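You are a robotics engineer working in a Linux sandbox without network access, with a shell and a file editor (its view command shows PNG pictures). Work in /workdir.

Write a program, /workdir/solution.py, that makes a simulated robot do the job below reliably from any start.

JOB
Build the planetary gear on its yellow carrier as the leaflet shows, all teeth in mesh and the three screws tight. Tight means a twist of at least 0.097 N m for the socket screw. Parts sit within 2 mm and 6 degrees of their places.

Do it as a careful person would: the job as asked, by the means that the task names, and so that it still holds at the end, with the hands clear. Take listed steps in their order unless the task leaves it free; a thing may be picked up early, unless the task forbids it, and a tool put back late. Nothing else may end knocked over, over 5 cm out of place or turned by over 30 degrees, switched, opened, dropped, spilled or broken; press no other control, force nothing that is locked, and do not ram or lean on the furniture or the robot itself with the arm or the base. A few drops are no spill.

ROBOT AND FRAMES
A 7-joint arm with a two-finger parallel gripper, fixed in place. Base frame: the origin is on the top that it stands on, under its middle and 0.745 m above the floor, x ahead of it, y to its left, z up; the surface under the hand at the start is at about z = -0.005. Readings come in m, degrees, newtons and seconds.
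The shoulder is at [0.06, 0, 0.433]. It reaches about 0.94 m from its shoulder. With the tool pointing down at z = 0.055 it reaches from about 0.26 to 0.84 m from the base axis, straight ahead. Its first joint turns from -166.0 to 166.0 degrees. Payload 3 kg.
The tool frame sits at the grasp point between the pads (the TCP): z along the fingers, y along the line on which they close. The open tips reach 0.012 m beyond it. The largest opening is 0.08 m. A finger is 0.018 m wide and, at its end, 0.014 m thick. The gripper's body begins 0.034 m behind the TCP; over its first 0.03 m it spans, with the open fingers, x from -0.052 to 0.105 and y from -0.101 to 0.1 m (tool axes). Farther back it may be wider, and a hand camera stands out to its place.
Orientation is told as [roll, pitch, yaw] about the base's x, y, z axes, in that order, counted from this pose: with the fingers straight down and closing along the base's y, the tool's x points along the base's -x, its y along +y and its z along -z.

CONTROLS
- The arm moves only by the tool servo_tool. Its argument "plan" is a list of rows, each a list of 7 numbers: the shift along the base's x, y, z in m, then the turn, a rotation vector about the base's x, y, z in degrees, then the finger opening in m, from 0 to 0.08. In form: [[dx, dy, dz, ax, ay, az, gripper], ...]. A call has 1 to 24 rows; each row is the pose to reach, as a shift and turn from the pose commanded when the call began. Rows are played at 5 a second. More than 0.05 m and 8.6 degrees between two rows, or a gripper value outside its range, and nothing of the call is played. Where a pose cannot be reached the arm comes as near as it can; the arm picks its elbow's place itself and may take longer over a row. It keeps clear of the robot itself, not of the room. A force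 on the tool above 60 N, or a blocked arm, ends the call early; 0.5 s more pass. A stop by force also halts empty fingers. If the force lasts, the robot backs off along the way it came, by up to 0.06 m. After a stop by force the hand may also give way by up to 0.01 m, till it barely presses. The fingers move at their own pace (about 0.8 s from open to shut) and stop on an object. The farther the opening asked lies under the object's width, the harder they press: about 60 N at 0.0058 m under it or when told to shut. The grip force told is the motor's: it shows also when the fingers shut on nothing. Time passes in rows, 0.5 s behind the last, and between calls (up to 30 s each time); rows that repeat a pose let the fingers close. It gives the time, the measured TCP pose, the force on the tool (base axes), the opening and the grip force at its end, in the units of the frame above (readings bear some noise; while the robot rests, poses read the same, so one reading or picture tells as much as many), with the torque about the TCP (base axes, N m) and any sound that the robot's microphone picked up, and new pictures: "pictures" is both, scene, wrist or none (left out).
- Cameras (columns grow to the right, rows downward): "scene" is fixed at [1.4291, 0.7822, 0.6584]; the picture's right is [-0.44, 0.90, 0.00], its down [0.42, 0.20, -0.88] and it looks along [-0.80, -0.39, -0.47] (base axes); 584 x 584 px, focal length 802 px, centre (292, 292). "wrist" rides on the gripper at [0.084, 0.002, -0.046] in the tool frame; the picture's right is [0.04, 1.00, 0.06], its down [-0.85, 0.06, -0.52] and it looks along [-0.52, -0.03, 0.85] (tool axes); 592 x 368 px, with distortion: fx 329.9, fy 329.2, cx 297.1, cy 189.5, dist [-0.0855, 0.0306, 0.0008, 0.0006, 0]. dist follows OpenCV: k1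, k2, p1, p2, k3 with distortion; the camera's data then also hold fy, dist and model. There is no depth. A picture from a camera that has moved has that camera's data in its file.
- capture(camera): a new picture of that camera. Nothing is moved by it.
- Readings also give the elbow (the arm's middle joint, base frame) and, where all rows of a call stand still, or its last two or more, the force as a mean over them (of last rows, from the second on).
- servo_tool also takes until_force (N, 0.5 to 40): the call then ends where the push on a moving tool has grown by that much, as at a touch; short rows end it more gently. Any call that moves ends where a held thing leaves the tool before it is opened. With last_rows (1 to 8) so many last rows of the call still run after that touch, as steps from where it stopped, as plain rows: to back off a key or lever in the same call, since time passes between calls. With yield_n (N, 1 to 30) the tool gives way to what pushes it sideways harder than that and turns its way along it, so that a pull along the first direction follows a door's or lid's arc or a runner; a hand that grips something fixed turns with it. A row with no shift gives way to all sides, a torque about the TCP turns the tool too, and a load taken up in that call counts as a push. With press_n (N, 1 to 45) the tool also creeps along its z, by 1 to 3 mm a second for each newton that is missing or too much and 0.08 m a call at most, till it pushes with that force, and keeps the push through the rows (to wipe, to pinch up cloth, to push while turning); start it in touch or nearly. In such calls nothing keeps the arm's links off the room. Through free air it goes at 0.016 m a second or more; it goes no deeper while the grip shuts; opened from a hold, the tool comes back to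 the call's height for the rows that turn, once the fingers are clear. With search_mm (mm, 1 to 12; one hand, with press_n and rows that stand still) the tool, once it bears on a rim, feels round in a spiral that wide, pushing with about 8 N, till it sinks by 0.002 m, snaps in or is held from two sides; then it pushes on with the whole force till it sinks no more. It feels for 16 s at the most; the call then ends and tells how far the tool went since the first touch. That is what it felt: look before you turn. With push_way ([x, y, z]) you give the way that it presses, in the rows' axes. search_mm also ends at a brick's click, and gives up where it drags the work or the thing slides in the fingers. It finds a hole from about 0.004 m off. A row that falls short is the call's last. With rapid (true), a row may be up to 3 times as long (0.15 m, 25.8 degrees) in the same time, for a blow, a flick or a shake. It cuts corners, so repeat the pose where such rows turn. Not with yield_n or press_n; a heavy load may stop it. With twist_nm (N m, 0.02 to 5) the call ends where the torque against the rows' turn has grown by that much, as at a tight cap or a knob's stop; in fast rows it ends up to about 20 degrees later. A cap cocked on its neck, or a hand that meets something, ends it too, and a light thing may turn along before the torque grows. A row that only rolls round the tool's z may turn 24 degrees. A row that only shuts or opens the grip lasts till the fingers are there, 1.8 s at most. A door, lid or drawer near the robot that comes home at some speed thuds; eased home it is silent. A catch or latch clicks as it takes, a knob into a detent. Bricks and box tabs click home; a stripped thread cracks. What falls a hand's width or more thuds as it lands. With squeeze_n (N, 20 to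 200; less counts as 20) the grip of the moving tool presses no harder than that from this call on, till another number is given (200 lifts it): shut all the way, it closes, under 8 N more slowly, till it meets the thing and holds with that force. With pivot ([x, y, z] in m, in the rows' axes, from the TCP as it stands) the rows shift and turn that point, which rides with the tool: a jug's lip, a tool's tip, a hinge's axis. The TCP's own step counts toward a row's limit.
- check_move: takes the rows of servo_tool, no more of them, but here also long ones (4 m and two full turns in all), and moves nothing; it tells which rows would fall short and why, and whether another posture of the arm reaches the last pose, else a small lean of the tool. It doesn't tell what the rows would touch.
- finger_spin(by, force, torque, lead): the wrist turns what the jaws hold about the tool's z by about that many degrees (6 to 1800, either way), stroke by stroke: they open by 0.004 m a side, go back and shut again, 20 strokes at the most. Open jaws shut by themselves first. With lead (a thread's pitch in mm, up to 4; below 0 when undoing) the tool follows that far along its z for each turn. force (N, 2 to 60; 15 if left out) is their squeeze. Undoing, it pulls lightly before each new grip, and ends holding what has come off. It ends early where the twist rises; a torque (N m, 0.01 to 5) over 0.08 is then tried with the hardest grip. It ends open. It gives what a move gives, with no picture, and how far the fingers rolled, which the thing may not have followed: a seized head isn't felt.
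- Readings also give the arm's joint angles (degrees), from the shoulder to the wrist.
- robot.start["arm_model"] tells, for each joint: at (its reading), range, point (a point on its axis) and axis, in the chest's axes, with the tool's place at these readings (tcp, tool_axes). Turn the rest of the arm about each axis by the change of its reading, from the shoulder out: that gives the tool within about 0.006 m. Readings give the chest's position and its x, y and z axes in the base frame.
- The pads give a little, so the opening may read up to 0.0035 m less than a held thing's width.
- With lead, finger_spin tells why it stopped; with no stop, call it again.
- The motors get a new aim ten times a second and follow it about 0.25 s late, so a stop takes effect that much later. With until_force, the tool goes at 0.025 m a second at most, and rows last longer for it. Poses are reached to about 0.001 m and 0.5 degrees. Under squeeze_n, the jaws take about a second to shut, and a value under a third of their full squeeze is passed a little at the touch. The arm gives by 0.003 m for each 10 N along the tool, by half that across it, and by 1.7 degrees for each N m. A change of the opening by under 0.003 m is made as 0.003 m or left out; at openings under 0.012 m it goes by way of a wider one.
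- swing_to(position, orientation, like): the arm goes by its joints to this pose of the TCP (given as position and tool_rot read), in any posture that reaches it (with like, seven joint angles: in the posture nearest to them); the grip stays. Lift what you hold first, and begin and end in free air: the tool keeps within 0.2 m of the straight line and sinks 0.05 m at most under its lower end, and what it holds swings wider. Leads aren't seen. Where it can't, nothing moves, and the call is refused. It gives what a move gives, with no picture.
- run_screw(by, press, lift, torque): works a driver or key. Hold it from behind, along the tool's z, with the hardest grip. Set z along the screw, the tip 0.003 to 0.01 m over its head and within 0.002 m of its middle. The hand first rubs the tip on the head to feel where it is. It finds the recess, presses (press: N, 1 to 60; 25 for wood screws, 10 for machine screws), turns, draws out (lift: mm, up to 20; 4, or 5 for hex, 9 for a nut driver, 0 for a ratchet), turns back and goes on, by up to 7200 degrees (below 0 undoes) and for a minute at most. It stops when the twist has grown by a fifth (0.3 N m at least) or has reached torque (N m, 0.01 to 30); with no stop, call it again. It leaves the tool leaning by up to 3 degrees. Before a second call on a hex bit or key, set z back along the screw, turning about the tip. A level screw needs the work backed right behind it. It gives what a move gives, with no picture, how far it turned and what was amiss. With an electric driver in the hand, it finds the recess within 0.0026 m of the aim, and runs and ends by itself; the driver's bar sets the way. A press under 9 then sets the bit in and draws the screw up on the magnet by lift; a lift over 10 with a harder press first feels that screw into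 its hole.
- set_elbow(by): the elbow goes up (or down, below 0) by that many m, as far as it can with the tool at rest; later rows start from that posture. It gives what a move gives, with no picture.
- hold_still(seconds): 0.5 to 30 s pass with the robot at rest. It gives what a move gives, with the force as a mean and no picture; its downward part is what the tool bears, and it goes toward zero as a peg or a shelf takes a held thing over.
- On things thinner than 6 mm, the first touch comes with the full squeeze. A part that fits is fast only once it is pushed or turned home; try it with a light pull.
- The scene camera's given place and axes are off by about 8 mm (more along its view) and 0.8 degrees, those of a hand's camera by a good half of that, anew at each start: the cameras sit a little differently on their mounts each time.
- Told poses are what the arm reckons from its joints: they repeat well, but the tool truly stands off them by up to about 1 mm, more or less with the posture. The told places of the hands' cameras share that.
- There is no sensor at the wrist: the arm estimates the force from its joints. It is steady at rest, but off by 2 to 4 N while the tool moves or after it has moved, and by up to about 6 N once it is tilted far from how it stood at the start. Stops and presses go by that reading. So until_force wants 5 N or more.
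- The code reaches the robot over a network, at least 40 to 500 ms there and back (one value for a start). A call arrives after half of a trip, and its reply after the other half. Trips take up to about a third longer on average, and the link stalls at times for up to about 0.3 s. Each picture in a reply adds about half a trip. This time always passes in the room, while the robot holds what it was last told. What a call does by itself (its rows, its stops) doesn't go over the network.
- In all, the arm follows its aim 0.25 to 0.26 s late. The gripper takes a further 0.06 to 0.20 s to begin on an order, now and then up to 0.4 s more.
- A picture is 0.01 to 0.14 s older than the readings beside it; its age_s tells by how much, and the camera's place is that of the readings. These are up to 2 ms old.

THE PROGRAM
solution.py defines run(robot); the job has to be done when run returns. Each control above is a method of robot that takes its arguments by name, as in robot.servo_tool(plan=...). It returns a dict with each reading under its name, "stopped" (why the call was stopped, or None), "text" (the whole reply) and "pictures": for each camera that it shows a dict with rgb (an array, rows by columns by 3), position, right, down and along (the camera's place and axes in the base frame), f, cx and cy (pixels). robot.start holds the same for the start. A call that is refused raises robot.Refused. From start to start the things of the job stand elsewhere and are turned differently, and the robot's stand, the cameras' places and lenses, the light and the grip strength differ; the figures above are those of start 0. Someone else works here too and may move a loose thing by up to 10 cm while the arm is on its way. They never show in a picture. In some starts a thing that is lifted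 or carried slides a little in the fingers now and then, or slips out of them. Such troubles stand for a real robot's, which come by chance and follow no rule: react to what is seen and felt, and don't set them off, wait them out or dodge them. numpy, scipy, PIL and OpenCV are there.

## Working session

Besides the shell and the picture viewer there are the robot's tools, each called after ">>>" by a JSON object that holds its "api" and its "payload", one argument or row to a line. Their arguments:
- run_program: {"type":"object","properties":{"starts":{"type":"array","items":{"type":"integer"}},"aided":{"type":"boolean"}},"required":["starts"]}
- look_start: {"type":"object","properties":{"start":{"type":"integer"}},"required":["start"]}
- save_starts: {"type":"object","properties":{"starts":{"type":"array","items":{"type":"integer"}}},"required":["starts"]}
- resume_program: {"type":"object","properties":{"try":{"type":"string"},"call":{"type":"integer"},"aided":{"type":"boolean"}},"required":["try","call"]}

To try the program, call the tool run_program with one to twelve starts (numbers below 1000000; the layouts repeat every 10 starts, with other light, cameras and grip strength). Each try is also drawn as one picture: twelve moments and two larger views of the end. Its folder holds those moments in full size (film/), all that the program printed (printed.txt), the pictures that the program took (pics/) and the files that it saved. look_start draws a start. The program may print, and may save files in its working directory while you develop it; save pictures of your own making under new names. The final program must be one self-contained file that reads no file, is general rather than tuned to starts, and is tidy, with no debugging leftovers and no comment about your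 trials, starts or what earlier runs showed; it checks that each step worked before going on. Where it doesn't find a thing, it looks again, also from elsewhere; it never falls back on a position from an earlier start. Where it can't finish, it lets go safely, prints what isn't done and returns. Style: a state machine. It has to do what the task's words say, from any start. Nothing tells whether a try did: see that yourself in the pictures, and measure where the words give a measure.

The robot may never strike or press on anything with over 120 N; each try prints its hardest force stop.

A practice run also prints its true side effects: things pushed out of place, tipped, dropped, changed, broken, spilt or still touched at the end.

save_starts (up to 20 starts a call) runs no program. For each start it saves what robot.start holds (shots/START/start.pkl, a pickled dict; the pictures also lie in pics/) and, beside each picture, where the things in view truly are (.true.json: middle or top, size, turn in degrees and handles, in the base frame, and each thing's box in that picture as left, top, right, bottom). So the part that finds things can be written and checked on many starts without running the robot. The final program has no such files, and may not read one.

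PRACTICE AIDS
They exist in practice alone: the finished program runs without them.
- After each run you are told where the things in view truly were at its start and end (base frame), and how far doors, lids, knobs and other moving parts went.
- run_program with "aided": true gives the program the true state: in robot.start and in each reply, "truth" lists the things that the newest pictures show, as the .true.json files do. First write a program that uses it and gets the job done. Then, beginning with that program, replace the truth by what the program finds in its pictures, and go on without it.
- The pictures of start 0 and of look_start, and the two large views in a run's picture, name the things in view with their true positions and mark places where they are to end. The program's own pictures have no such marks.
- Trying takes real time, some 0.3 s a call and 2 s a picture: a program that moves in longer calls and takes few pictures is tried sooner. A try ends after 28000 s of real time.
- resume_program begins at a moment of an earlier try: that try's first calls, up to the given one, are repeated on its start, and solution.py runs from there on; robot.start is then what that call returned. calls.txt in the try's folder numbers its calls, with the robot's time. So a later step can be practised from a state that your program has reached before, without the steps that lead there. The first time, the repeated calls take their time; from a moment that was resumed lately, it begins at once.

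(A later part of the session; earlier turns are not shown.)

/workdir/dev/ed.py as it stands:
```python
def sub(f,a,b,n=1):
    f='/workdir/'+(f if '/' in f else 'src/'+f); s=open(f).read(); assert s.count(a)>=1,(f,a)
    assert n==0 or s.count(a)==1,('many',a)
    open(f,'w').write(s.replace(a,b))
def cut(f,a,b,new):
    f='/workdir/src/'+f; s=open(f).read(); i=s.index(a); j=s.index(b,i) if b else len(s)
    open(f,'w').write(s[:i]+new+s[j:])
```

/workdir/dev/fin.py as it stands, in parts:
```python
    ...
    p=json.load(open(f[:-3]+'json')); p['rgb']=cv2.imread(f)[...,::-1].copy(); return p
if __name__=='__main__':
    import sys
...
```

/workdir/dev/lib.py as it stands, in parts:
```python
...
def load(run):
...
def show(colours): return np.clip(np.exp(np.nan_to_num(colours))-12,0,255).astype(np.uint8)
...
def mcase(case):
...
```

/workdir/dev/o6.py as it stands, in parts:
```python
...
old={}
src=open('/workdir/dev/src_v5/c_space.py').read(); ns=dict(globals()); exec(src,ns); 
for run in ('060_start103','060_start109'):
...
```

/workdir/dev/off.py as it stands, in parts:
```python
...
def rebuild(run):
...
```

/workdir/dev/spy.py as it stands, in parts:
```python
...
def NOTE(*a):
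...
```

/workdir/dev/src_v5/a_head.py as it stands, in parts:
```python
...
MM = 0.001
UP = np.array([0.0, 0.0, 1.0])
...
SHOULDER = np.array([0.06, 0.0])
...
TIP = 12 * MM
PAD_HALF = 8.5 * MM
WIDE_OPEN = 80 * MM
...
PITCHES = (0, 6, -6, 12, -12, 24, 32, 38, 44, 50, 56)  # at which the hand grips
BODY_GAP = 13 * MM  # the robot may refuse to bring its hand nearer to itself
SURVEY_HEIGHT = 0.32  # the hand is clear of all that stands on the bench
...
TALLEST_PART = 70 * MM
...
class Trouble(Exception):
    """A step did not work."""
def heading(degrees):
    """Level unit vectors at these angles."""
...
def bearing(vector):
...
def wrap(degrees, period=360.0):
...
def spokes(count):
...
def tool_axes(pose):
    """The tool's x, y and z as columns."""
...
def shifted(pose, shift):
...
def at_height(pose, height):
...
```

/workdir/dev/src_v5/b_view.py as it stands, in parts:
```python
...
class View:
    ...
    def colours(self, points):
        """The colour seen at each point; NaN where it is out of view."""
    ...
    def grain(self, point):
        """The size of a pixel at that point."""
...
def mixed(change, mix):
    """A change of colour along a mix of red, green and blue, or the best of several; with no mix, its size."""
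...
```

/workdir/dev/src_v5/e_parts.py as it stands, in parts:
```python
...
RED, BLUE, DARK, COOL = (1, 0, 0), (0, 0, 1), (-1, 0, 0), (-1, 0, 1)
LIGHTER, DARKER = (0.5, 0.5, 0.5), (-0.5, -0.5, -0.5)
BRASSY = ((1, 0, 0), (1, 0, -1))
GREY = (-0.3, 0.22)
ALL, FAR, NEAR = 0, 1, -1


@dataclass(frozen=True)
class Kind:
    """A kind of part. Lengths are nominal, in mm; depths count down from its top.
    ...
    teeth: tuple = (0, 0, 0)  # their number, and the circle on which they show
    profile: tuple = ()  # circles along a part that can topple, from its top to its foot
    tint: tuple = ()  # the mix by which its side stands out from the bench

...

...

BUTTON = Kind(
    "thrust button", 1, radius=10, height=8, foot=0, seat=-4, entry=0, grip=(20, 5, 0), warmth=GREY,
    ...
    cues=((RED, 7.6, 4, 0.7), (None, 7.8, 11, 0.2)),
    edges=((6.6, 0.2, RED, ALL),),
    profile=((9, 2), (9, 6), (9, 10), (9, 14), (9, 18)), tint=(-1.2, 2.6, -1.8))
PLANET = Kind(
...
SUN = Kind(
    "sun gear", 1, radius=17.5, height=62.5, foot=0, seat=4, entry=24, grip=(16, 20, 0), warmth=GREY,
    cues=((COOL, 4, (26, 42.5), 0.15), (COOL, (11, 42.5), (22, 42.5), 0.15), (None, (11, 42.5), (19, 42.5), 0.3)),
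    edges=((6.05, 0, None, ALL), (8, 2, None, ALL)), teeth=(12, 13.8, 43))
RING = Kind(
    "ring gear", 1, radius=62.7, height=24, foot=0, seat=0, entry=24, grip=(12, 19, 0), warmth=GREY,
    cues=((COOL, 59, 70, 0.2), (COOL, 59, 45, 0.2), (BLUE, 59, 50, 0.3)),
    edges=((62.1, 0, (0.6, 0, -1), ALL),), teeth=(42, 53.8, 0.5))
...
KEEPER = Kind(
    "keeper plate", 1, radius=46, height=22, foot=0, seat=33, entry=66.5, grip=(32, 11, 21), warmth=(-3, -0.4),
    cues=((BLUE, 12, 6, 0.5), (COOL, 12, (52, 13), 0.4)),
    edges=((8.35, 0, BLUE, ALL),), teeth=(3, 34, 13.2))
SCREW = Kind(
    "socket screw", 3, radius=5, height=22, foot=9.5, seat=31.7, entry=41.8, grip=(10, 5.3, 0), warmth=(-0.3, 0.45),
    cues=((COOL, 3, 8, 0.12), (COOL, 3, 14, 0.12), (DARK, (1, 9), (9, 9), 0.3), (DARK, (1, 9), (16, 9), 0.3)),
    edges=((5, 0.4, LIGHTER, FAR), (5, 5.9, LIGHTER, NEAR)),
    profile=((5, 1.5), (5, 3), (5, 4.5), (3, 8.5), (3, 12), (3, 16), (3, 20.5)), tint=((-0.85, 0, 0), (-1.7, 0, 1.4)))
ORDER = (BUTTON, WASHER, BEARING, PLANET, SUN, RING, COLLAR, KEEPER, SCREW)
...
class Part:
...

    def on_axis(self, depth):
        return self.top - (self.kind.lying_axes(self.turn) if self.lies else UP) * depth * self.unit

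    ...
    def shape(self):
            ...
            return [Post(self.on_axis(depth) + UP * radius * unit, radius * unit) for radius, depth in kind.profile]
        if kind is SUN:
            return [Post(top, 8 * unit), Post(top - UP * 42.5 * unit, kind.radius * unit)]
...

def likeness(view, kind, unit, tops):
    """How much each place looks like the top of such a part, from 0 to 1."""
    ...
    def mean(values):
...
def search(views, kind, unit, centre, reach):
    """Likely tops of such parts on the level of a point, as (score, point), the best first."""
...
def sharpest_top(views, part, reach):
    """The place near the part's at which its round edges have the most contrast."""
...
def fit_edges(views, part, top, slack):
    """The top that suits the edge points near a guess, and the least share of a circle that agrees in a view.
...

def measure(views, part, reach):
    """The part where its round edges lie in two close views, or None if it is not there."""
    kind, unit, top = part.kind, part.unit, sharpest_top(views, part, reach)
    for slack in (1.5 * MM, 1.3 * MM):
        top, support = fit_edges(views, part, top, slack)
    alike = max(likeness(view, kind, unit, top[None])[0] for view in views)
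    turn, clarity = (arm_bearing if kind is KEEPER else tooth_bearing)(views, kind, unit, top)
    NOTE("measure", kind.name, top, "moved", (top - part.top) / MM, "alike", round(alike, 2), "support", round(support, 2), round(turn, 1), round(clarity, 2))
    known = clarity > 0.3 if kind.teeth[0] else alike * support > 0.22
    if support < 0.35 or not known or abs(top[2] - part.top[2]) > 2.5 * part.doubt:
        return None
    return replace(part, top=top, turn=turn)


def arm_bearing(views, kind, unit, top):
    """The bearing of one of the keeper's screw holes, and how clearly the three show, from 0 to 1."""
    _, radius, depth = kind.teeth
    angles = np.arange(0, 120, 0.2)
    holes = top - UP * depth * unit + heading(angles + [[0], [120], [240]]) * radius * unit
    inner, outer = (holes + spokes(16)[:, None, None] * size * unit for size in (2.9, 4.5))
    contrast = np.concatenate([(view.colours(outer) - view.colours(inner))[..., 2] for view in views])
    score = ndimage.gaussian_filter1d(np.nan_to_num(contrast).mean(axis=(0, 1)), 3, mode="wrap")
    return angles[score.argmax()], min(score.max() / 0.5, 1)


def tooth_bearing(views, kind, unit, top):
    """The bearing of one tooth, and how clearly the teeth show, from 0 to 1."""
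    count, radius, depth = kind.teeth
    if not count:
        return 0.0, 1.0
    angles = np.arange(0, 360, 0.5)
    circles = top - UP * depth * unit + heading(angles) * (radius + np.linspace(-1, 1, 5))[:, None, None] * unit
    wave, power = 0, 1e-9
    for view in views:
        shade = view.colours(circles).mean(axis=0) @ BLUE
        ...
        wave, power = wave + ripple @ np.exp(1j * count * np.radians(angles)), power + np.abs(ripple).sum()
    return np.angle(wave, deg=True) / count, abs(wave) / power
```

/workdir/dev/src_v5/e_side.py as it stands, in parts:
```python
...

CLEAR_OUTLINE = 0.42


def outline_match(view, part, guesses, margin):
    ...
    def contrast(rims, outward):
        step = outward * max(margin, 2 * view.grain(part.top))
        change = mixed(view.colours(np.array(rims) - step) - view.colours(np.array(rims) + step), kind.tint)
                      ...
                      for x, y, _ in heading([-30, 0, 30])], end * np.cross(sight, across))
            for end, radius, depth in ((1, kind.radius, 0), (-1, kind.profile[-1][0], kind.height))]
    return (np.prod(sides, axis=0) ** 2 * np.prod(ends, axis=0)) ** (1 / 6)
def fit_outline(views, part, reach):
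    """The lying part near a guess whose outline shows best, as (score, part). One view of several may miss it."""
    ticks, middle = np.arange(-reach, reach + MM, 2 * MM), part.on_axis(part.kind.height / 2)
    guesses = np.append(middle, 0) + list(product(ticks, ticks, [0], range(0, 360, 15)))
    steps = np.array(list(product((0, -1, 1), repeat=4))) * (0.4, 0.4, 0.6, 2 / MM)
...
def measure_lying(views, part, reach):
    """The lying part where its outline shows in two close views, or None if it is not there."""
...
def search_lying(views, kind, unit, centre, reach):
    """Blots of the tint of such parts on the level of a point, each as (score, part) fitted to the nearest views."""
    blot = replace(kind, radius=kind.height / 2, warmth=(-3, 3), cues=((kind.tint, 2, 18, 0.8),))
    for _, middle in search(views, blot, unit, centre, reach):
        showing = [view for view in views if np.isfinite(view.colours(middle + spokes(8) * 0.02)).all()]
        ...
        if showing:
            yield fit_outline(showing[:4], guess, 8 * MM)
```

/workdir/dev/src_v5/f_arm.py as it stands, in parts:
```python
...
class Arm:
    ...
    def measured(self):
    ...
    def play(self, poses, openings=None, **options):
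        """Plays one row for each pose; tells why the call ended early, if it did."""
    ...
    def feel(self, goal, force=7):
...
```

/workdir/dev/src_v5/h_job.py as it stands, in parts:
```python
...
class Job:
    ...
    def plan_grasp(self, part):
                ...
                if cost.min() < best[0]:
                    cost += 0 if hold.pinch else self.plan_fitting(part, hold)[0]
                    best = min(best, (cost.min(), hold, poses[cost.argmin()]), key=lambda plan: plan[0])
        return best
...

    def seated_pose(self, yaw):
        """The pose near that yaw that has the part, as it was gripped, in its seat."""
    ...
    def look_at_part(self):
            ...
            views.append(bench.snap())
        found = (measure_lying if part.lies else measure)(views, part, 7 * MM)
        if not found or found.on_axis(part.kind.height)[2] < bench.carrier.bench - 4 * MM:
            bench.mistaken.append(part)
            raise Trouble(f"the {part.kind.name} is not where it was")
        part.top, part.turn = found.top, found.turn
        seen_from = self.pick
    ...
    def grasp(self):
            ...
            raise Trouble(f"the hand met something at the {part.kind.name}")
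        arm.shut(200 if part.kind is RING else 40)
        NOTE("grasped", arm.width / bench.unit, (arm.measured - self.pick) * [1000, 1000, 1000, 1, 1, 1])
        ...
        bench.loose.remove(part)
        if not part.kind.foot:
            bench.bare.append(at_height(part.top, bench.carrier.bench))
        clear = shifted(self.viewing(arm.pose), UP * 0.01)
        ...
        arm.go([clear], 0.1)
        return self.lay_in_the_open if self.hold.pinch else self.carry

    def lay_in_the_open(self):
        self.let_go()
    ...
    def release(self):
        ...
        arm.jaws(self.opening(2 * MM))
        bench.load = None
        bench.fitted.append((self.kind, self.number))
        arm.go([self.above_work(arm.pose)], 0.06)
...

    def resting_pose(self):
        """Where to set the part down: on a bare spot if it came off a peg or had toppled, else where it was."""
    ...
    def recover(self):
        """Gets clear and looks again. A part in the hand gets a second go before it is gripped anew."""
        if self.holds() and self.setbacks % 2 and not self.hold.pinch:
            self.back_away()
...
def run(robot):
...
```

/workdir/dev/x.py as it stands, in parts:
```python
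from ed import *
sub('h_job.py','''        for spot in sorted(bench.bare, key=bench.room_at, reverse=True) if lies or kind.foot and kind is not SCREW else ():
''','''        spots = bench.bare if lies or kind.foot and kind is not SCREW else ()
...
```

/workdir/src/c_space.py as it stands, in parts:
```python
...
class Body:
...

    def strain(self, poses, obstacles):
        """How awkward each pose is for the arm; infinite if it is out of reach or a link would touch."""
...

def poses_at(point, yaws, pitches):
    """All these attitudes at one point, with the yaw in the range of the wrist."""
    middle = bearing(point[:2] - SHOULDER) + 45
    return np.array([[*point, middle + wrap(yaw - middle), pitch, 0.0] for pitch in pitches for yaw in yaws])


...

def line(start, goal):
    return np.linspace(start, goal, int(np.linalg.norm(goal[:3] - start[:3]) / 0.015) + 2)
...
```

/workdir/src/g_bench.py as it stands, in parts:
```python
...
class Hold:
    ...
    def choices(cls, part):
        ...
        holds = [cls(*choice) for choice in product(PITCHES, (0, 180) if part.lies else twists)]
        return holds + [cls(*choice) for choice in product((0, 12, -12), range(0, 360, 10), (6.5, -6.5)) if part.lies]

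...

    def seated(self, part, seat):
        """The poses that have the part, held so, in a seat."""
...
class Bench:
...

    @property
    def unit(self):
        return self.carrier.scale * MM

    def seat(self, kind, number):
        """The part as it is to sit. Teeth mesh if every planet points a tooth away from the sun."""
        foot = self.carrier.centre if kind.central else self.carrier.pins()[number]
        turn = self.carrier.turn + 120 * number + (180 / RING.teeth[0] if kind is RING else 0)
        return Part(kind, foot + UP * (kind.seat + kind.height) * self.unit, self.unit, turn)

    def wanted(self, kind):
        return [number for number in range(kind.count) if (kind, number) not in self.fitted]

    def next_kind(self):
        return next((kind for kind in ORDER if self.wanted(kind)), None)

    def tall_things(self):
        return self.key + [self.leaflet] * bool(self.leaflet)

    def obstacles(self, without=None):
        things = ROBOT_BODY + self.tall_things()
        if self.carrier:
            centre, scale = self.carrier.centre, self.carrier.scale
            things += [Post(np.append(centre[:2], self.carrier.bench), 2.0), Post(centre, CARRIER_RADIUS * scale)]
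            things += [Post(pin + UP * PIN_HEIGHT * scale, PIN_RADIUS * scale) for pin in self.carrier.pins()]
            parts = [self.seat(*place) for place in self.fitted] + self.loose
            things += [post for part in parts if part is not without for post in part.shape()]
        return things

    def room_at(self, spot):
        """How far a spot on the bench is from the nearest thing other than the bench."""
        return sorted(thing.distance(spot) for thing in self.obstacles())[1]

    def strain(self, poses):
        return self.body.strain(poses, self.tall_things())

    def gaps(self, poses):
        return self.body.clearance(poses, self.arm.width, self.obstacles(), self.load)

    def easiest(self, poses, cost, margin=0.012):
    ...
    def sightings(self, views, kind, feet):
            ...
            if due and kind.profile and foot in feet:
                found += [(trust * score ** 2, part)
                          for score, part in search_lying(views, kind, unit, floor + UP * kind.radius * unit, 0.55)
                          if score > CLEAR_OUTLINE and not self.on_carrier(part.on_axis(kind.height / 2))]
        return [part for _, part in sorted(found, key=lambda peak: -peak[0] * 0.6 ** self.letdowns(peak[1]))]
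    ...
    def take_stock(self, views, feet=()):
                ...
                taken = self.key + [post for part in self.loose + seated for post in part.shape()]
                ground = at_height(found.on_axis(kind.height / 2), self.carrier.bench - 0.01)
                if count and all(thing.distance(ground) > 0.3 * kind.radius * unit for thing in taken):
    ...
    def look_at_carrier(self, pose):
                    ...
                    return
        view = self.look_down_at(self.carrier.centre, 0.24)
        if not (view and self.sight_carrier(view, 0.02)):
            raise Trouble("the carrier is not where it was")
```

View /workdir/v/m.png

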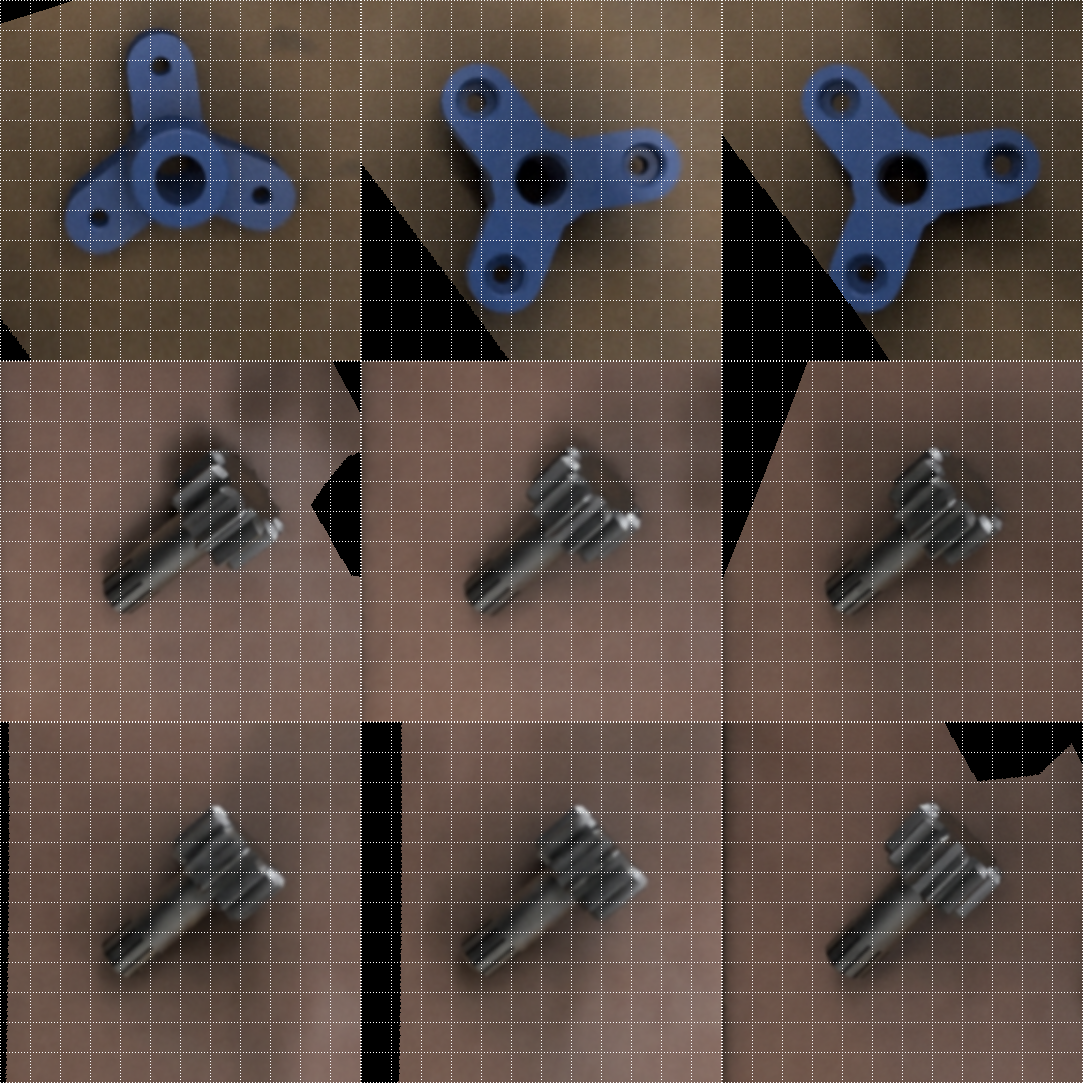

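```bash
cd /workdir/dev && python3 - <<'EOF'
from ed import *
# --- wider yaw range for steep grips
sub('c_space.py','''    """All these attitudes at one point, with the yaw in the range of the wrist."""
    middle = bearing(point[:2] - SHOULDER) + 45
    return np.array([[*point, middle + wrap(yaw - middle), pitch, 0.0] for pitch in pitches for yaw in yaws])
''','''    """All these attitudes at one point, with the yaw in the range of the wrist or that far beyond it."""
    middle = bearing(point[:2] - SHOULDER) + 45
    turns = [wrap(yaw - middle) + winding for winding in (0, -360, 360) for yaw in yaws]
    return np.array([[*point, middle + turn, pitch, 0.0] for pitch in pitches for turn in turns
                     if abs(turn) <= 180 + beyond])
''')
sub('c_space.py','def poses_at(point, yaws, pitches):','def poses_at(point, yaws, pitches, beyond=0):')
sub('c_space.py','''def line(start, goal):''','''def tipped(pose, angle, pivot):
    """The pose pitched about a point."""
    offset = Rotation.from_rotvec(heading(pose[3] + 90) * angle, degrees=True).apply(pose[:3] - pivot)
    return np.append(pivot + offset, pose[3:] + (0, angle, 0))


def line(start, goal):''')

# --- kinds
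cut('e_parts.py','    profile: tuple = ()','BUTTON = Kind(','''    lean: float = 0.0  # how far from upright its axis is when it has toppled
    lying_grip: tuple = ()  # the width between the pads, and how far beyond and below its top the tips go
    heel: tuple = ()  # if it is to be stood up: the radius at which it tips, and a lean from which it settles
    profile: tuple = ()  # circles along a part that can lie on its side, from its top to its foot
    tint: tuple = ()  # the mix by which its side stands out from the bench

    @property
    def central(self):
        return self.count == 1

    def lying_axes(self, turns):
        return heading(turns) * np.sin(np.radians(self.lean)) + UP * np.cos(np.radians(self.lean))


''')
sub('e_parts.py','''BRASSY = ((1, 0, 0), (1, 0, -1))
''','''BRASSY, STEELY = ((1, 0, 0), (1, 0, -1)), ((-0.85, 0, 0), (-1.7, 0, 1.4))
''')
sub('e_parts.py','''    edges=((6.6, 0.2, RED, ALL),),
''','''    edges=((6.6, 0.2, RED, ALL),), lean=90, lying_grip=(18, -3, 8.7),
''')
sub('e_parts.py','''(8, 2, None, ALL)), teeth=(12, 13.8, 43))''','''(8, 2, None, ALL)), teeth=(12, 13.8, 43),
    lean=102, lying_grip=(16, -10, 7.5), heel=(16, 15), tint=STEELY,
    profile=((7.8, 4), (7.8, 9), (7.8, 14), (8, 22), (8, 32), (16.5, 45), (16.5, 49), (16.5, 53), (16.5, 57)))''')
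sub('e_parts.py','''teeth=(3, 34, 13.2))''','''teeth=(3, 34, 13.2), lean=180, lying_grip=(24, 30, -9), heel=(29, 65))''')
sub('e_parts.py','''(5, 5.9, LIGHTER, NEAR)),
''','''(5, 5.9, LIGHTER, NEAR)), lean=83.5, lying_grip=(10, -3, 5),
''')
sub('e_parts.py','tint=((-0.85, 0, 0), (-1.7, 0, 1.4)))','tint=STEELY)')
cut('e_parts.py','    def on_axis(self, depth):','        if kind is SUN:','''    @property
    def middle(self):
        return self.on_axis(self.kind.height / 2)

    @property
    def base(self):
        return self.on_axis(self.kind.height)

    def on_axis(self, depth):
        return self.top - (self.kind.lying_axes(self.turn) if self.lies else UP) * depth * self.unit

    def facing(self, pose):
        """1 if the hand's yaw is the bearing of the end that it holds, -1 if it is the opposite."""
        return 1 if abs(wrap(pose[3] - self.turn, 120)) < 30 else -1

    def righted(self, pose):
        """From a pose that holds the part as it is, the one that holds it upright with its top in place."""
        return tipped(pose, -self.kind.lean * self.lies * self.facing(pose), self.top)

    def on_heel(self, pose):
        """Likewise, but with the part only as far up as it takes to settle on its base."""
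        (radius, lean), side = self.kind.heel, self.facing(pose)
        heel = self.top + (side * heading(pose[3]) * radius - UP * self.kind.height) * self.unit
        return tipped(self.righted(pose), side * lean, heel)

    def skin(self, pose):
        """Points round the part, and below it where it may slide to, in the axes of the tool that holds it."""
        kind = self.kind
        lean = Rotation.from_rotvec(heading(self.turn + 90) * kind.lean * self.lies, degrees=True)
        rim = lean.apply(spokes(12)) * kind.radius * self.unit - pose[:3]
        return np.vstack([rim + self.top, rim + self.on_axis(kind.height + kind.grip[1])]) @ tool_axes(pose)

    def shape(self):
        kind, top, unit = self.kind, self.top, self.unit
        if self.lies and kind is KEEPER:
            return [Post(self.base, kind.radius * unit)]
        if self.lies:
            return [Post(self.on_axis(depth) + UP * radius * unit, radius * unit) for radius, depth in kind.profile]
''')
cut('e_parts.py','def measure(views, part, reach):','def tooth_bearing(','''def measure(views, part, reach):
    """The part where its round edges lie in two close views, or None if it is not there."""
    if part.lies:
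        part = replace(part, top=part.base, lies=False)
    kind, unit, top = part.kind, part.unit, sharpest_top(views, part, reach)
    for slack in (1.5 * MM, 1.3 * MM):
        top, support = fit_edges(views, part, top, slack)
    alike = max(likeness(view, kind, unit, top[None])[0] for view in views)
    found, clarity = (with_arms_seen if kind is KEEPER else with_teeth_seen)(views, replace(part, top=top))
    NOTE("measure", kind.name, top, "moved", (top - part.top) / MM, "alike", round(alike, 2), "support", round(support, 2), round(found.turn, 1), round(clarity, 2), "FLIPPED" * found.lies)
    known = clarity > 0.3 if kind.teeth[0] else alike * support > 0.22
    if support < 0.35 or not known or abs(top[2] - part.top[2]) > 2.5 * part.doubt:
        return None
    return found


def with_arms_seen(views, part):
    """The keeper turned as its screw holes show, upside down if they lie high, and how clearly they show."""
    _, radius, depth = part.kind.teeth
    angles = np.arange(0, 120, 0.2)

    def clarity(level, mix):
        holes = part.on_axis(level) + heading(angles + [[0], [120], [240]]) * radius * part.unit
        inner, outer = (holes + spokes(16)[:, None, None] * size * part.unit for size in (2.9, 4.5))
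        contrast = np.concatenate([mixed(view.colours(outer) - view.colours(inner), mix) for view in views])
        return ndimage.gaussian_filter1d(np.nan_to_num(contrast).mean(axis=(0, 1)), 3, mode="wrap") / 0.5

    score, upturned = clarity(depth, BLUE), clarity(KEEPER_RECESS, (BLUE, COOL))
    if upturned.max() > score.max():
        part, score = replace(part, top=part.base, lies=True), upturned
    return replace(part, turn=angles[score.argmax()]), score.max()


''')
sub('e_parts.py','''def tooth_bearing(views, kind, unit, top):
    """The bearing of one tooth, and how clearly the teeth show, from 0 to 1."""
    count, radius, depth = kind.teeth
    if not count:
        return 0.0, 1.0
''','''def with_teeth_seen(views, part):
    """The part turned as its teeth show, and how clearly they show, from 0 to 1."""
    count, radius, depth = part.kind.teeth
    if not count:
        return replace(part, turn=0.0), 1.0
''')
sub('e_parts.py','circles = top - UP * depth * unit + heading(angles) * (radius + np.linspace(-1, 1, 5))[:, None, None] * unit','circles = part.on_axis(depth) + heading(angles) * (radius + np.linspace(-1, 1, 5))[:, None, None] * part.unit')
sub('e_parts.py','return np.angle(wave, deg=True) / count, abs(wave) / power','return replace(part, turn=np.angle(wave, deg=True) / count), abs(wave) / power')
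sub('e_parts.py','''ALL, FAR, NEAR = 0, 1, -1
''','''ALL, FAR, NEAR = 0, 1, -1
KEEPER_RECESS = 3  # mm, round each screw hole on its lower face
''')
# --- lying parts
sub('e_side.py','((1, kind.radius, 0), (-1','((1, kind.profile[0][0], 0), (-1')
sub('e_side.py','''    ticks, middle = np.arange(-reach, reach + MM, 2 * MM), part.on_axis(part.kind.height / 2)
''','''    ticks, middle = np.arange(-reach, reach + MM, max(2 * MM, reach / 7)), part.middle
''')
sub('e_side.py','cues=((kind.tint, 2, 18, 0.8),))','cues=((kind.tint, 2, 18, 0.8),))')
sub('e_side.py','''    blot = replace(kind, radius=kind.height / 2, warmth=(-3, 3), cues=((kind.tint, 2, 18, 0.8),))
''','''    circles, off = ((8, 36), 24 * MM) if kind is SUN else ((2, 18), 8 * MM)
    blot = replace(kind, radius=kind.height / 2, warmth=(-3, 3), cues=((kind.tint, *circles, 0.8),))
''')
sub('e_side.py','guess, 8 * MM)','guess, off)')

# --- holds
cut('g_bench.py','        return holds + [cls(','    def seated(self','''        pinches = product((0, 12, -12), range(0, 360, 10), (6.5, -6.5)) if part.lies and part.kind.profile else ()
        return holds + [cls(*choice) for choice in pinches]

    def fits(self, part):
        """Whether the part can be taken straight to its seat in this hold."""
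        return not (self.pinch or part.lies and part.kind.heel)

    def opening(self, part, spare):
        kind = part.kind
        width = kind.height + 3 if self.pinch else (kind.lying_grip if part.lies else kind.grip)[0]
        return min(width * part.unit + 2 * spare, WIDE_OPEN)

    def poses(self, part, floor=-np.inf):
        """The poses that hold the part so, one for each tooth or arm, with the tips above a floor."""
        kind, lean = part.kind, np.radians(self.pitch)
        spot, out, depth, count = part.top, 0, kind.grip[1], kind.teeth[0] or 60
        if self.pinch:
            spot, depth, count = part.middle, kind.radius - 0.3, 1
        elif part.lies:
            (_, out, depth), count = kind.lying_grip, 1 if kind.profile else count
        elif kind is RING:
            out = RING.radius - RING.grip[0] / 2
        yaws = part.turn + self.twist + np.arange(count) * 360 / count
        poses = poses_at(spot, yaws, [self.pitch], FOREARM_ROLL if self.pitch > 40 else 0)
        poses[:, 2] = max(spot[2] - depth * part.unit, floor) + TIP * np.cos(lean) + PAD_HALF * abs(np.sin(lean))
        by_corner = self.pitch > 15
        ahead = TIP * np.sin(lean) - PAD_HALF * np.cos(lean) * by_corner + self.pinch * MM
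        return shifted(poses, heading(poses[:, 3]) * ahead + heading(poses[:, 3] - self.twist) * out * part.unit)

''')
sub('a_head.py','''BODY_GAP =''','''FOREARM_ROLL = 25  # adds to the range of the wrist when the hand points outward
BODY_GAP =''')
sub('g_bench.py','part.on_axis(kind.height / 2))]','part.middle)]')
sub('g_bench.py','at_height(found.on_axis(kind.height / 2),','at_height(found.middle,')
sub('g_bench.py','''        view = self.look_down_at(self.carrier.centre, 0.24)
        if not (view and self.sight_carrier(view, 0.02)):
            raise Trouble("the carrier is not where it was")''','''        for distance in (0.32, 0.27, 0.38):
            view = self.look_down_at(self.carrier.centre, distance)
            if view and self.sight_carrier(view, 0.02):
                return
        raise Trouble("the carrier is not where it was")''')

# --- the job
sub('h_job.py','''                    cost += 0 if hold.pinch else self.plan_fitting(part, hold)[0]
''','''                    if hold.fits(part):
                        cost += self.plan_fitting(part, hold)[0]
                    elif not hold.pinch:
                        cost += min(self.plan_standing(part, hold, poses[0])[0], 12)
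''')
sub('h_job.py','''    def seated_pose(self, yaw):''','''    def plan_resting(self, part, hold, pose, point, height):
        """The best pose that has a point of the part that high over a bare spot, as (cost, pose)."""
        bench, obstacles = self.bench, self.bench.obstacles(without=part)
        best = (np.inf, None)
        for spot in bench.bare:
            room = sorted(thing.distance(spot) for thing in obstacles)[1]
            if room > part.kind.radius * part.unit + 12 * MM:
                poses = carried(pose, point, spot + UP * height)
                gaps = np.min([self.body.clearance(shifted(poses, UP * lift), hold.opening(part, 3.5 * MM), obstacles)
                               for lift in (3 * MM, TALLEST_PART)], axis=0)
                cost = bench.strain(poses) + np.abs(poses[:, 3] - self.arm.pose[3]) / 300 + 0.1 / room
                cost += np.where(gaps > 3 * MM, 5 * MM / np.maximum(gaps, MM), np.inf)
                best = min(best, (cost.min(), poses[cost.argmin()]), key=lambda plan: plan[0])
        return best

    def plan_standing(self, part, hold, pick):
        """The best pose to let go of a toppled part so that it comes to stand, as (cost, pose)."""
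        for penalty, rise in enumerate((0, 7, 14, 21)):
            cost, pose = self.plan_resting(part, hold, part.on_heel(pick), part.top,
                                           (part.kind.height + rise) * part.unit)
            if np.isfinite(cost):
                return cost + penalty, pose
        return np.inf, None

    def seated_pose(self, yaw):''')
cut('g_bench.py','    def room_at(self, spot):','    def strain(self','')
sub('h_job.py','''        found = (measure_lying if part.lies else measure)(views, part, 7 * MM)
        if not found or found.on_axis(part.kind.height)[2] <''','''        found = (measure_lying if part.lies and part.kind.profile else measure)(views, part, 7 * MM)
        if not found or found.base[2] <''')
sub('h_job.py','part.top, part.turn = found.top, found.turn','part.top, part.turn, part.lies = found.top, found.turn, found.lies')
sub('h_job.py','''        if not part.kind.foot:
''','''        if not (part.kind.foot or part.lies):
''')
sub('h_job.py','arm.shut(200 if part.kind is RING else 40)','arm.shut(200 if part.kind is RING or part.lies and part.kind.heel else 40)')
sub('h_job.py','return self.lay_in_the_open if self.hold.pinch else self.carry','return self.carry if self.hold.fits(part) else self.set_in_the_open')
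sub('h_job.py','def lay_in_the_open(self):','def set_in_the_open(self):')
sub('h_job.py','self.setbacks % 2 and not self.hold.pinch:','self.setbacks % 2 and self.hold.fits(self.part):')
cut('h_job.py','    def resting_pose(self):','        bench.load = None\n        self.back_away()','''    def resting_poses(self):
        """Whence and where the part is set down: on a bare spot if it had a peg or had toppled, else as it was."""
        part, hold, kind = self.part, self.hold, self.kind
        cost, rest = np.inf, None
        if part.lies and kind.heel and not hold.pinch:
            cost, rest = self.plan_standing(part, hold, self.pick)
        if not np.isfinite(cost) and (part.lies or kind.foot and kind is not SCREW):
            height = min(kind.radius if part.lies else np.inf, kind.height / 2) * part.unit
            cost, rest = self.plan_resting(part, hold, self.pick, part.middle, height)
        NOTE("rest", cost, rest)
        return (shifted(rest, UP * TALLEST_PART), rest) if np.isfinite(cost) else (self.viewing(self.pick), self.pick)

    def let_go(self):
        """Sets down what is in the hand, and gets the hand clear."""
        arm, bench = self.arm, self.bench
        if self.holds():
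            self.back_away()
            front, rest = self.resting_poses()
            bench.travel(front)
            arm.feel(self.raised(rest))
            if arm.feel(shifted(rest, -UP * 3 * MM)) and self.kind is SCREW and arm.measured[2] > rest[2] + 4 * MM:
                arm.play([arm.pose] * 2, press_n=9, search_mm=4, push_way=[0, 0, -1])
            arm.jaws(self.opening(3.5 * MM))
        elif bench.load is not None:
            arm.jaws(np.clip(arm.width + 4 * MM, self.opening(2 * MM), WIDE_OPEN))
''')
EOF
cat > o8.py <<'EOF'
from off import *
import time
M=pickle.load(open('mset.pkl','rb')); n=0
for key,case in M.items():
    if case[1][0][1]['part'][0]=='keeper plate':
        views,part=mcase(case); import lib; lib.NOTE=lambda *a:None
        f=measure(views,part,7*MM); 
        if f:
            s=with_arms_seen(views,f)[1]; lib.KEEPER_RECESS=3
            print('%.2f%s'%(s,'F'*f.lies),end=' ')
        else: print('none',end=' ')
del M
print(); lib.NOTE=print
j,K,view,pose=rebuild('060_start108'); b=j.bench
for a in ((689,692),(735,738),(843,846),(923,926),(979,982)):
    vs=[view(k) for k in a]; part=b.sightings(vs,KEEPER,())[0]; part.doubt=5*MM; measure(vs,part,7*MM)
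j,K,view,pose=rebuild('060_start102'); b=j.bench; b.fitted=[(k,n) for k in ORDER[:4] for n in range(k.count)]
for lo,hi in ((566,606),(614,655),(760,795)):
    vs=[view(k) for k in K if lo<k<hi]; t=time.time()
    print(len(vs),[(round(s,2),p.middle,round(p.turn)) for s,p in search_lying(vs,SUN,b.unit,at_height(b.carrier.centre,b.carrier.bench+.018),.55) if s>.3],time.time()-t)
    print([(p.lies,p.middle) for p in b.sightings(vs,SUN,(0,9))[:6]])
part=[p for p in b.sightings(vs,SUN,(0,9)) if p.lies][0]
for a in ((797,800),(845,848),(893,896),(942,945)): measure_lying([view(k) for k in a],part,7*MM)
EOF
python3 o8.py
```

```text
2.02 2.16 1.51 1.45 1.29 1.19 1.35 1.52 1.60 1.29 1.09 none none 1.19 1.36 1.51 1.31 1.82 1.53 1.75 1.46 1.57 1.51 1.41 1.09 1.34 1.18 1.10 1.29 1.60 
measure keeper plate [0.4207 0.2479 0.0128] moved [-0.3383  1.005  -0.2872] alike 1.0 support 1.0 22.0 1.27 
measure keeper plate [0.3685 0.2472 0.0124] moved [ 1.187   1.5105 -0.6698] alike 1.0 support 1.0 111.4 0.73 FLIPPED
measure keeper plate [0.3682 0.2478 0.0112] moved [-1.5907 -0.3297 -1.9081] alike 1.0 support 1.0 111.2 1.09 FLIPPED
measure keeper plate [0.3682 0.248  0.0121] moved [-1.6283  1.0972 -1.0043] alike 1.0 support 1.0 111.4 1.03 FLIPPED
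measure keeper plate [0.3691 0.2478 0.0125] moved [-0.7057  0.8974 -0.5918] alike 1.0 support 0.93 111.4 0.83 FLIPPED
13 [(0.62, array([0.2198, 0.6069, 0.0086]), 170), (0.39, array([0.3426, 0.0523, 0.0087]), 186), (0.33, array([0.3306, 0.0532, 0.0087]), -6), (0.4, array([0.4008, 0.0502, 0.0089]), 187), (0.42, array([0.2878, 0.4795, 0.0086]), 192), (0.49, array([0.2969, 0.4458, 0.0084]), 252), (0.45, array([0.1928, 0.1352, 0.0084]), 137), (0.43, array([0.3303, 0.429 , 0.0086]), 136), (0.41, array([0.4468, 0.5567, 0.0083]), 72), (0.35, array([0.3902, 0.5072, 0.0092]), 3), (0.33, array([0.3395, 0.581 , 0.0086]), 93)] 4.832838535308838
[(False, array([0.2068, 0.1207, 0.0231])), (False, array([0.3655, 0.0494, 0.0231])), (False, array([0.253 , 0.6094, 0.0231])), (False, array([0.208 , 0.1194, 0.0321])), (False, array([0.2543, 0.6107, 0.0321])), (False, array([0.3093, 0.0507, 0.0231]))]
13 [(0.63, array([0.2195, 0.6069, 0.0086]), 170), (0.39, array([0.3427, 0.0522, 0.0087]), 186), (0.34, array([0.3312, 0.0527, 0.0087]), -7), (0.39, array([0.4019, 0.0501, 0.0087]), 184), (0.41, array([0.2805, 0.481 , 0.0089]), 211), (0.46, array([0.2701, 0.4279, 0.0089]), 323), (0.44, array([0.1924, 0.1354, 0.0084]), 138), (0.45, array([0.3564, 0.4192, 0.0086]), 64), (0.36, array([0.4245, 0.538 , 0.0087]), 210), (0.34, array([0.3845, 0.5077, 0.0095]), 1)] 4.744289398193359
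[(False, array([0.3655, 0.0482, 0.0231])), (False, array([0.2543, 0.6107, 0.0231])), (False, array([0.3093, 0.0494, 0.0231])), (False, array([0.208 , 0.1244, 0.0231])), (False, array([0.2543, 0.6107, 0.0321])), (False, array([0.3655, 0.0482, 0.0321]))]
11 [(0.56, array([0.2181, 0.6014, 0.0087]), 181), (0.38, array([0.3426, 0.0522, 0.0087]), 186), (0.34, array([0.3305, 0.0534, 0.0087]), -6), (0.39, array([0.4015, 0.0497, 0.0087]), 187), (0.37, array([0.3207, 0.475 , 0.009 ]), 15), (0.46, array([0.1927, 0.134 , 0.0086]), 138), (0.4, array([0.2679, 0.4239, 0.0084]), 339), (0.44, array([0.3563, 0.419 , 0.0086]), 64), (0.34, array([0.4245, 0.5381, 0.009 ]), 210), (0.35, array([0.389 , 0.5079, 0.0092]), 1), (0.31, array([0.4056, 0.6366, 0.0089]), 183)] 4.126973390579224
[(False, array([0.2043, 0.1244, 0.0231])), (False, array([0.253 , 0.6094, 0.0231])), (False, array([0.3655, 0.0494, 0.0231])), (False, array([0.203 , 0.1257, 0.0321])), (False, array([0.2543, 0.6094, 0.0321])), (False, array([0.3093, 0.0507, 0.0231]))]
lying sun gear [0.2427 0.5944 0.0019] moved [56.2441 -6.7792  0.    ] 0.0 0.0
lying sun gear [0.2427 0.5944 0.0019] moved [56.2441 -6.7792  0.    ] 0.0 0.0
lying sun gear [0.2427 0.5944 0.0019] moved [56.2441 -6.7792  0.    ] 0.0 0.0
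lying sun gear [0.2427 0.5944 0.0019] moved [56.2441 -6.7792  0.    ] 0.0 0.0
```

```bash
cd /workdir/dev && python3 - <<'EOF'
from ed import *
sub('e_parts.py','''    def lying_axes(self, turns):''','''    @property
    def lying_height(self):
        """Of its middle, when it has toppled."""
        return (self.profile[0][0] if self.profile else 0) - np.cos(np.radians(self.lean)) * self.height / 2

    def lying_axes(self, turns):''')
sub('g_bench.py','''                found += [(trust * score ** 2, part)
                          for score, part in search_lying(views, kind, unit, floor + UP * kind.radius * unit, 0.55)
''','''                level = floor + UP * kind.lying_height * unit
                found += [(trust * score ** 2, part) for score, part in search_lying(views, kind, unit, level, 0.55)
''')
sub('h_job.py','height = min(kind.radius if part.lies else np.inf, kind.height / 2) * part.unit','height = (kind.lying_height if part.lies else kind.height / 2) * part.unit')
EOF
cat > o9.py <<'EOF'
from off import *
import time,lib
M=pickle.load(open('mset.pkl','rb'))
for key,case in M.items():
    if case[1][0][1]['part'][0]=='keeper plate':
        views,part=mcase(case); L=[]; lib.NOTE=lambda *a:L.append(a)
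        if not measure(views,part,7*MM): print(key,L)
del M; lib.NOTE=lambda *a:None
j,K,view,pose=rebuild('060_start102'); b=j.bench; b.fitted=[(k,n) for k in ORDER[:4] for n in range(k.count)]
for lo,hi in ((566,606),(614,655),(760,795)):
    vs=[view(k) for k in K if lo<k<hi]; b.mistaken=[]
    print([(round(s,2),p) for s,p in search(vs,SUN,b.unit,at_height(b.carrier.centre,b.carrier.bench+62.5*b.unit),.55) if not b.on_carrier(p)][:9])
    for i in range(6):
        b.take_stock(vs,(0,9)); p=[p for p in b.loose if p.kind is SUN][0]; print(p.lies,p.middle,end=' | '); b.mistaken.append(p)
        if p.lies: break
    print()
lib.NOTE=print
part=Part(SUN,np.array([.191,.135,.005])+SUN.lying_axes(137.)*31.25*b.unit,b.unit,137.,lies=True)
for a in ((797,800),(845,848),(893,896),(942,945)): f=measure_lying([view(k) for k in a],part,7*MM); print(f and f.middle)
EOF
time python3 o9.py
```

```text
('027_start43', 644) [('measure', 'keeper plate', array([0.7149, 0.1921, 0.0171]), 'moved', array([-0.9754, -1.3565, -8.4143]), 'alike', 1.0, 'support', 1.0, 81.4, 1.17, '')]
('027_start43', 680) [('measure', 'keeper plate', array([0.7151, 0.1919, 0.0171]), 'moved', array([-0.6288, -0.4786, -8.4052]), 'alike', 1.0, 'support', 1.0, 81.4, 1.36, '')]
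[(0.75, array([0.2068, 0.1207, 0.0554])), (0.72, array([0.3655, 0.0494, 0.0554])), (0.66, array([0.253 , 0.6094, 0.0554])), (0.62, array([0.3093, 0.0507, 0.0554])), (0.57, array([0.238 , 0.5682, 0.0554])), (0.44, array([0.2093, 0.6057, 0.0554])), (0.33, array([0.4205, 0.0469, 0.0554])), (0.27, array([0.348 , 0.5569, 0.0554])), (0.26, array([0.3855, 0.5269, 0.0554]))]
False [0.2068 0.1207 0.0231] | False [0.2068 0.1207 0.0231] | False [0.2068 0.1207 0.0231] | True [0.1915 0.1354 0.0054] | 
[(0.71, array([0.3655, 0.0482, 0.0554])), (0.69, array([0.2543, 0.6107, 0.0554])), (0.64, array([0.3093, 0.0494, 0.0554])), (0.63, array([0.208 , 0.1244, 0.0554])), (0.58, array([0.2393, 0.5682, 0.0554])), (0.43, array([0.1993, 0.6082, 0.0554])), (0.37, array([0.4205, 0.0469, 0.0554])), (0.28, array([0.3743, 0.5307, 0.0554])), (0.23, array([0.4005, 0.5257, 0.0554]))]
False [0.208  0.1244 0.0231] | False [0.208  0.1244 0.0231] | False [0.208  0.1244 0.0231] | True [0.1913 0.1357 0.0054] | 
[(0.72, array([0.2043, 0.1244, 0.0554])), (0.71, array([0.253 , 0.6094, 0.0554])), (0.68, array([0.3655, 0.0494, 0.0554])), (0.62, array([0.3093, 0.0507, 0.0554])), (0.53, array([0.2393, 0.5644, 0.0554])), (0.52, array([0.1993, 0.6082, 0.0554])), (0.36, array([0.4205, 0.0469, 0.0554])), (0.27, array([0.3705, 0.5332, 0.0554])), (0.25, array([0.3993, 0.5257, 0.0554]))]
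False [0.2043 0.1244 0.0231] | False [0.2043 0.1244 0.0231] | False [0.2043 0.1244 0.0231] | True [0.1914 0.1352 0.0055] | 
lying sun gear [ 0.168   0.1557 -0.0019] moved [ 0.1607 -0.8393 -0.18  ] 133.0 0.36
None
lying sun gear [ 0.1657  0.1544 -0.0017] moved [-2.1583 -2.2095  0.    ] 140.4 0.3
None
lying sun gear [ 0.1665  0.1551 -0.0021] moved [-1.3932 -1.4542 -0.42  ] 138.6 0.33
None
lying sun gear [ 0.1682  0.1573 -0.002 ] moved [ 0.3071  0.7131 -0.3   ] 138.0 0.34
None
real	5m31.490s
user	5m30.889s
sys	0m0.460s
```

```bash
cd /workdir/dev && python3 - <<'EOF'
from ed import *
sub('e_side.py','max(margin, 2 * view.grain(part.top))','max(margin, 2 * view.grain(part.top), SOFT * kind.height * unit)')
sub('e_side.py','CLEAR_OUTLINE = 0.42\n','CLEAR_OUTLINE = 0.42\nSOFT = 0.04\n')
EOF
cat > o10.py <<'EOF'
from off import *
import time,lib
j,K,view,pose=rebuild('060_start102'); b=j.bench
V=[[view(k) for k in a] for a in ((797,800),(845,848),(893,896),(942,945))]
for soft in (.03,.04,.05):
  for tint in (STEELY,((-.85,0,0),(-2.5,0,2.5)),((-3,0,3),),((-.85,0,0),(-3,0,2.6))):
    lib.SOFT=soft; kind=replace(SUN,tint=tint)
    part=Part(kind,np.array([.193,.133,.005])+SUN.lying_axes(137.)*31.25*b.unit,b.unit,137.,lies=True)
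    print(soft,tint,[(round(s,2),((f.middle-(.191,.135,.005))/MM).round(1).tolist(),round(f.turn)) for s,f in (fit_outline(v,part,7*MM) for v in V)])
EOF
time python3 o10.py
```

```text
0.03 ((-0.85, 0, 0), (-1.7, 0, 1.4)) [(0.52, [-1.4, -1.8, 0.0], 133), (0.46, [-1.0, -0.9, -0.3], 137), (0.5, [-0.4, -0.1, -0.2], 138), (0.5, [1.3, 1.2, 0.0], 137)]
0.03 ((-0.85, 0, 0), (-2.5, 0, 2.5)) [(0.63, [0.3, 0.6, 0.0], 139), (0.61, [-0.2, 0.4, -0.3], 139), (0.64, [-0.4, -0.3, 0.0], 139), (0.64, [-0.3, -0.2, -0.3], 141)]
0.03 ((-3, 0, 3),) [(0.45, [2.3, 0.2, 0.2], 140), (0.59, [0.1, 0.9, -0.6], 138), (0.65, [0.4, 0.2, -0.3], 138), (0.47, [2.6, -2.0, 0.3], 140)]
0.03 ((-0.85, 0, 0), (-3, 0, 2.6)) [(0.65, [0.1, 0.8, -0.3], 138), (0.62, [-0.4, 0.2, -0.3], 140), (0.66, [-0.3, 0.0, -0.2], 139), (0.62, [0.0, 0.2, -0.1], 140)]
0.04 ((-0.85, 0, 0), (-1.7, 0, 1.4)) [(0.59, [-0.4, -1.5, 0.1], 136), (0.54, [-1.8, -0.1, -0.3], 136), (0.55, [-0.6, -0.5, 0.0], 139), (0.55, [0.1, 0.1, 0.0], 140)]
0.04 ((-0.85, 0, 0), (-2.5, 0, 2.5)) [(0.71, [0.4, 0.4, 0.2], 140), (0.7, [0.0, 1.3, -0.3], 137), (0.69, [-0.1, 0.1, 0.0], 140), (0.72, [0.0, -0.4, 0.0], 141)]
0.04 ((-3, 0, 3),) [(0.53, [2.6, 0.0, 0.1], 140), (0.72, [0.3, 1.1, -0.3], 139), (0.74, [0.7, 0.4, -0.2], 138), (0.54, [1.4, -0.6, 0.2], 138)]
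0.04 ((-0.85, 0, 0), (-3, 0, 2.6)) [(0.73, [0.8, 0.8, 0.0], 138), (0.73, [-0.4, 1.0, -0.3], 138), (0.74, [0.4, 0.2, -0.2], 139), (0.7, [0.2, 0.2, 0.0], 140)]
0.05 ((-0.85, 0, 0), (-1.7, 0, 1.4)) [(0.66, [0.0, -0.3, 0.0], 132), (0.63, [-0.9, 0.9, -0.2], 137), (0.61, [-0.2, 1.1, -0.2], 137), (0.6, [-0.2, -0.5, 0.0], 141)]
0.05 ((-0.85, 0, 0), (-2.5, 0, 2.5)) [(0.76, [0.6, 0.4, 0.2], 142), (0.77, [-0.1, 1.3, -0.1], 138), (0.76, [1.0, 0.5, 0.0], 138), (0.75, [0.1, -0.3, 0.0], 141)]
0.05 ((-3, 0, 3),) [(0.57, [2.8, -0.1, 0.1], 140), (0.78, [0.0, 1.5, -0.1], 138), (0.79, [1.1, 0.3, 0.0], 138), (0.61, [0.7, -0.9, 0.1], 137)]
0.05 ((-0.85, 0, 0), (-3, 0, 2.6)) [(0.78, [0.6, 0.4, 0.0], 136), (0.81, [-0.7, 0.9, -0.2], 138), (0.8, [0.9, 0.4, 0.0], 138), (0.74, [0.1, 0.4, 0.2], 140)]
real	0m3.049s
user	0m3.144s
sys	0m0.068s
```

```bash
cd /workdir/dev && python3 - <<'EOF'
from ed import *
sub('e_side.py','SOFT * kind.height * unit)','0.04 * kind.height * unit)')
sub('e_side.py','SOFT = 0.04\n','')
sub('e_parts.py','BRASSY, STEELY = ((1, 0, 0), (1, 0, -1)), ((-0.85, 0, 0), (-1.7, 0, 1.4))','BRASSY = ((1, 0, 0), (1, 0, -1))')
sub('e_parts.py','heel=(16, 15), tint=STEELY,','heel=(16, 15), tint=((-0.85, 0, 0), (-3, 0, 2.8)),')
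sub('e_parts.py','tint=STEELY)','tint=((-0.85, 0, 0), (-1.7, 0, 1.4)))')
EOF
cat > o11.py <<'EOF'
from off import *
import time,lib
def setup(run,kind):
    j,K,view,pose=rebuild(run); b=j.bench; n=run.split('start')[1]
    T=json.load(open(f'/workdir/shots/{n}/pics/000_scene.true.json'))['things']; KK={k.name:k for k in ORDER}
    i=ORDER.index(kind); b.fitted=[(k,m) for k in ORDER[:i] for m in range(k.count)]
    for t in T:
        k=KK.get(t['name'])
        if not k: continue
        c=np.array(t['centre'])
        if ORDER.index(k)>i: b.loose.append(Part(k,at_height(c,b.carrier.bench+(k.foot+k.height)*b.unit),b.unit))
        elif not k.foot: b.bare.append(at_height(c,b.carrier.bench))
    j.kind,j.number=kind,0
    return j,K,view,pose
def tell(j,part):
    t=time.time(); c,h,p=j.plan_grasp(part); out=[round(part.turn),round(c,1),h and (h.pitch,h.twist,h.pinch)]
    if h:
        j.part,j.hold,j.pick=part,h,p; out+=[p.round(3),j.resting_poses()[1].round(3)]
    print(*out,'%.0fs'%(time.time()-t))
if __name__=='__main__':
    lib.NOTE=lambda *a:None
    j=setup('060_start102',SUN)[0]; b=j.bench
    for mid,turn in (((.191,.135),138.),((.232,.253),0.),((.232,.253),90.),((.232,.253),180.),((.232,.253),270.)):
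        tell(j,Part(SUN,np.array([*mid,.005])+SUN.lying_axes(turn)*31.25*b.unit,b.unit,turn,lies=True))
    j=setup('060_start108',KEEPER)[0]; b=j.bench
    for mid,turn in (((.3683,.2478),111.4),((.3683,.2478),50.),((.638,.198),0.),((.638,.198),60.)):
        tell(j,Part(KEEPER,np.array([*mid,b.carrier.bench]),b.unit,turn,lies=True))
EOF
time python3 o11.py
```

```text
138 14.2 (-12, 30, -6.5) [  0.2     0.133   0.005 168.    -12.      0.   ] [  0.24    0.249   0.006 156.    -12.      0.   ] 5s
0 4.2 (0, 180, 0.0) [  0.253   0.253   0.004 180.      0.      0.   ] [ 0.22   0.253  0.047  0.    87.     0.   ] 3s
90 4.8 (-12, 180, 0.0) [  0.232   0.277   0.005 270.    -12.      0.   ] [ 0.222  0.253  0.05   0.    75.     0.   ] 2s
180 3.8 (0, 180, 0.0) [ 0.211  0.253  0.004 -0.     0.     0.   ] [ 0.22   0.253  0.047  0.    87.     0.   ] 2s
270 7.1 (0, 90, 6.5) [ 0.239  0.253  0.004 -0.     0.     0.   ] [0.239 0.253 0.004 0.    0.    0.   ] 7s
111 12.9 (0, 0, 0.0) [ 0.397  0.243  0.013 -8.6    0.     0.   ] [0.667 0.198 0.013 0.    0.    0.   ] 6s
50 12.8 (0, 0, 0.0) [  0.378   0.221   0.013 -70.      0.      0.   ] [0.667 0.198 0.013 0.    0.    0.   ] 7s
0 10.5 (56, 0, 0.0) [  0.621   0.228   0.014 120.     56.      0.   ] [  0.293   0.041   0.068 138.    -59.      0.   ] 9s
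60 10.1 (56, 0, 0.0) [  0.655   0.168   0.014 -60.     56.      0.   ] [  0.293   0.041   0.068 138.    -59.      0.   ] 9s
real	0m49.706s
user	0m49.581s
sys	0m0.063s
```

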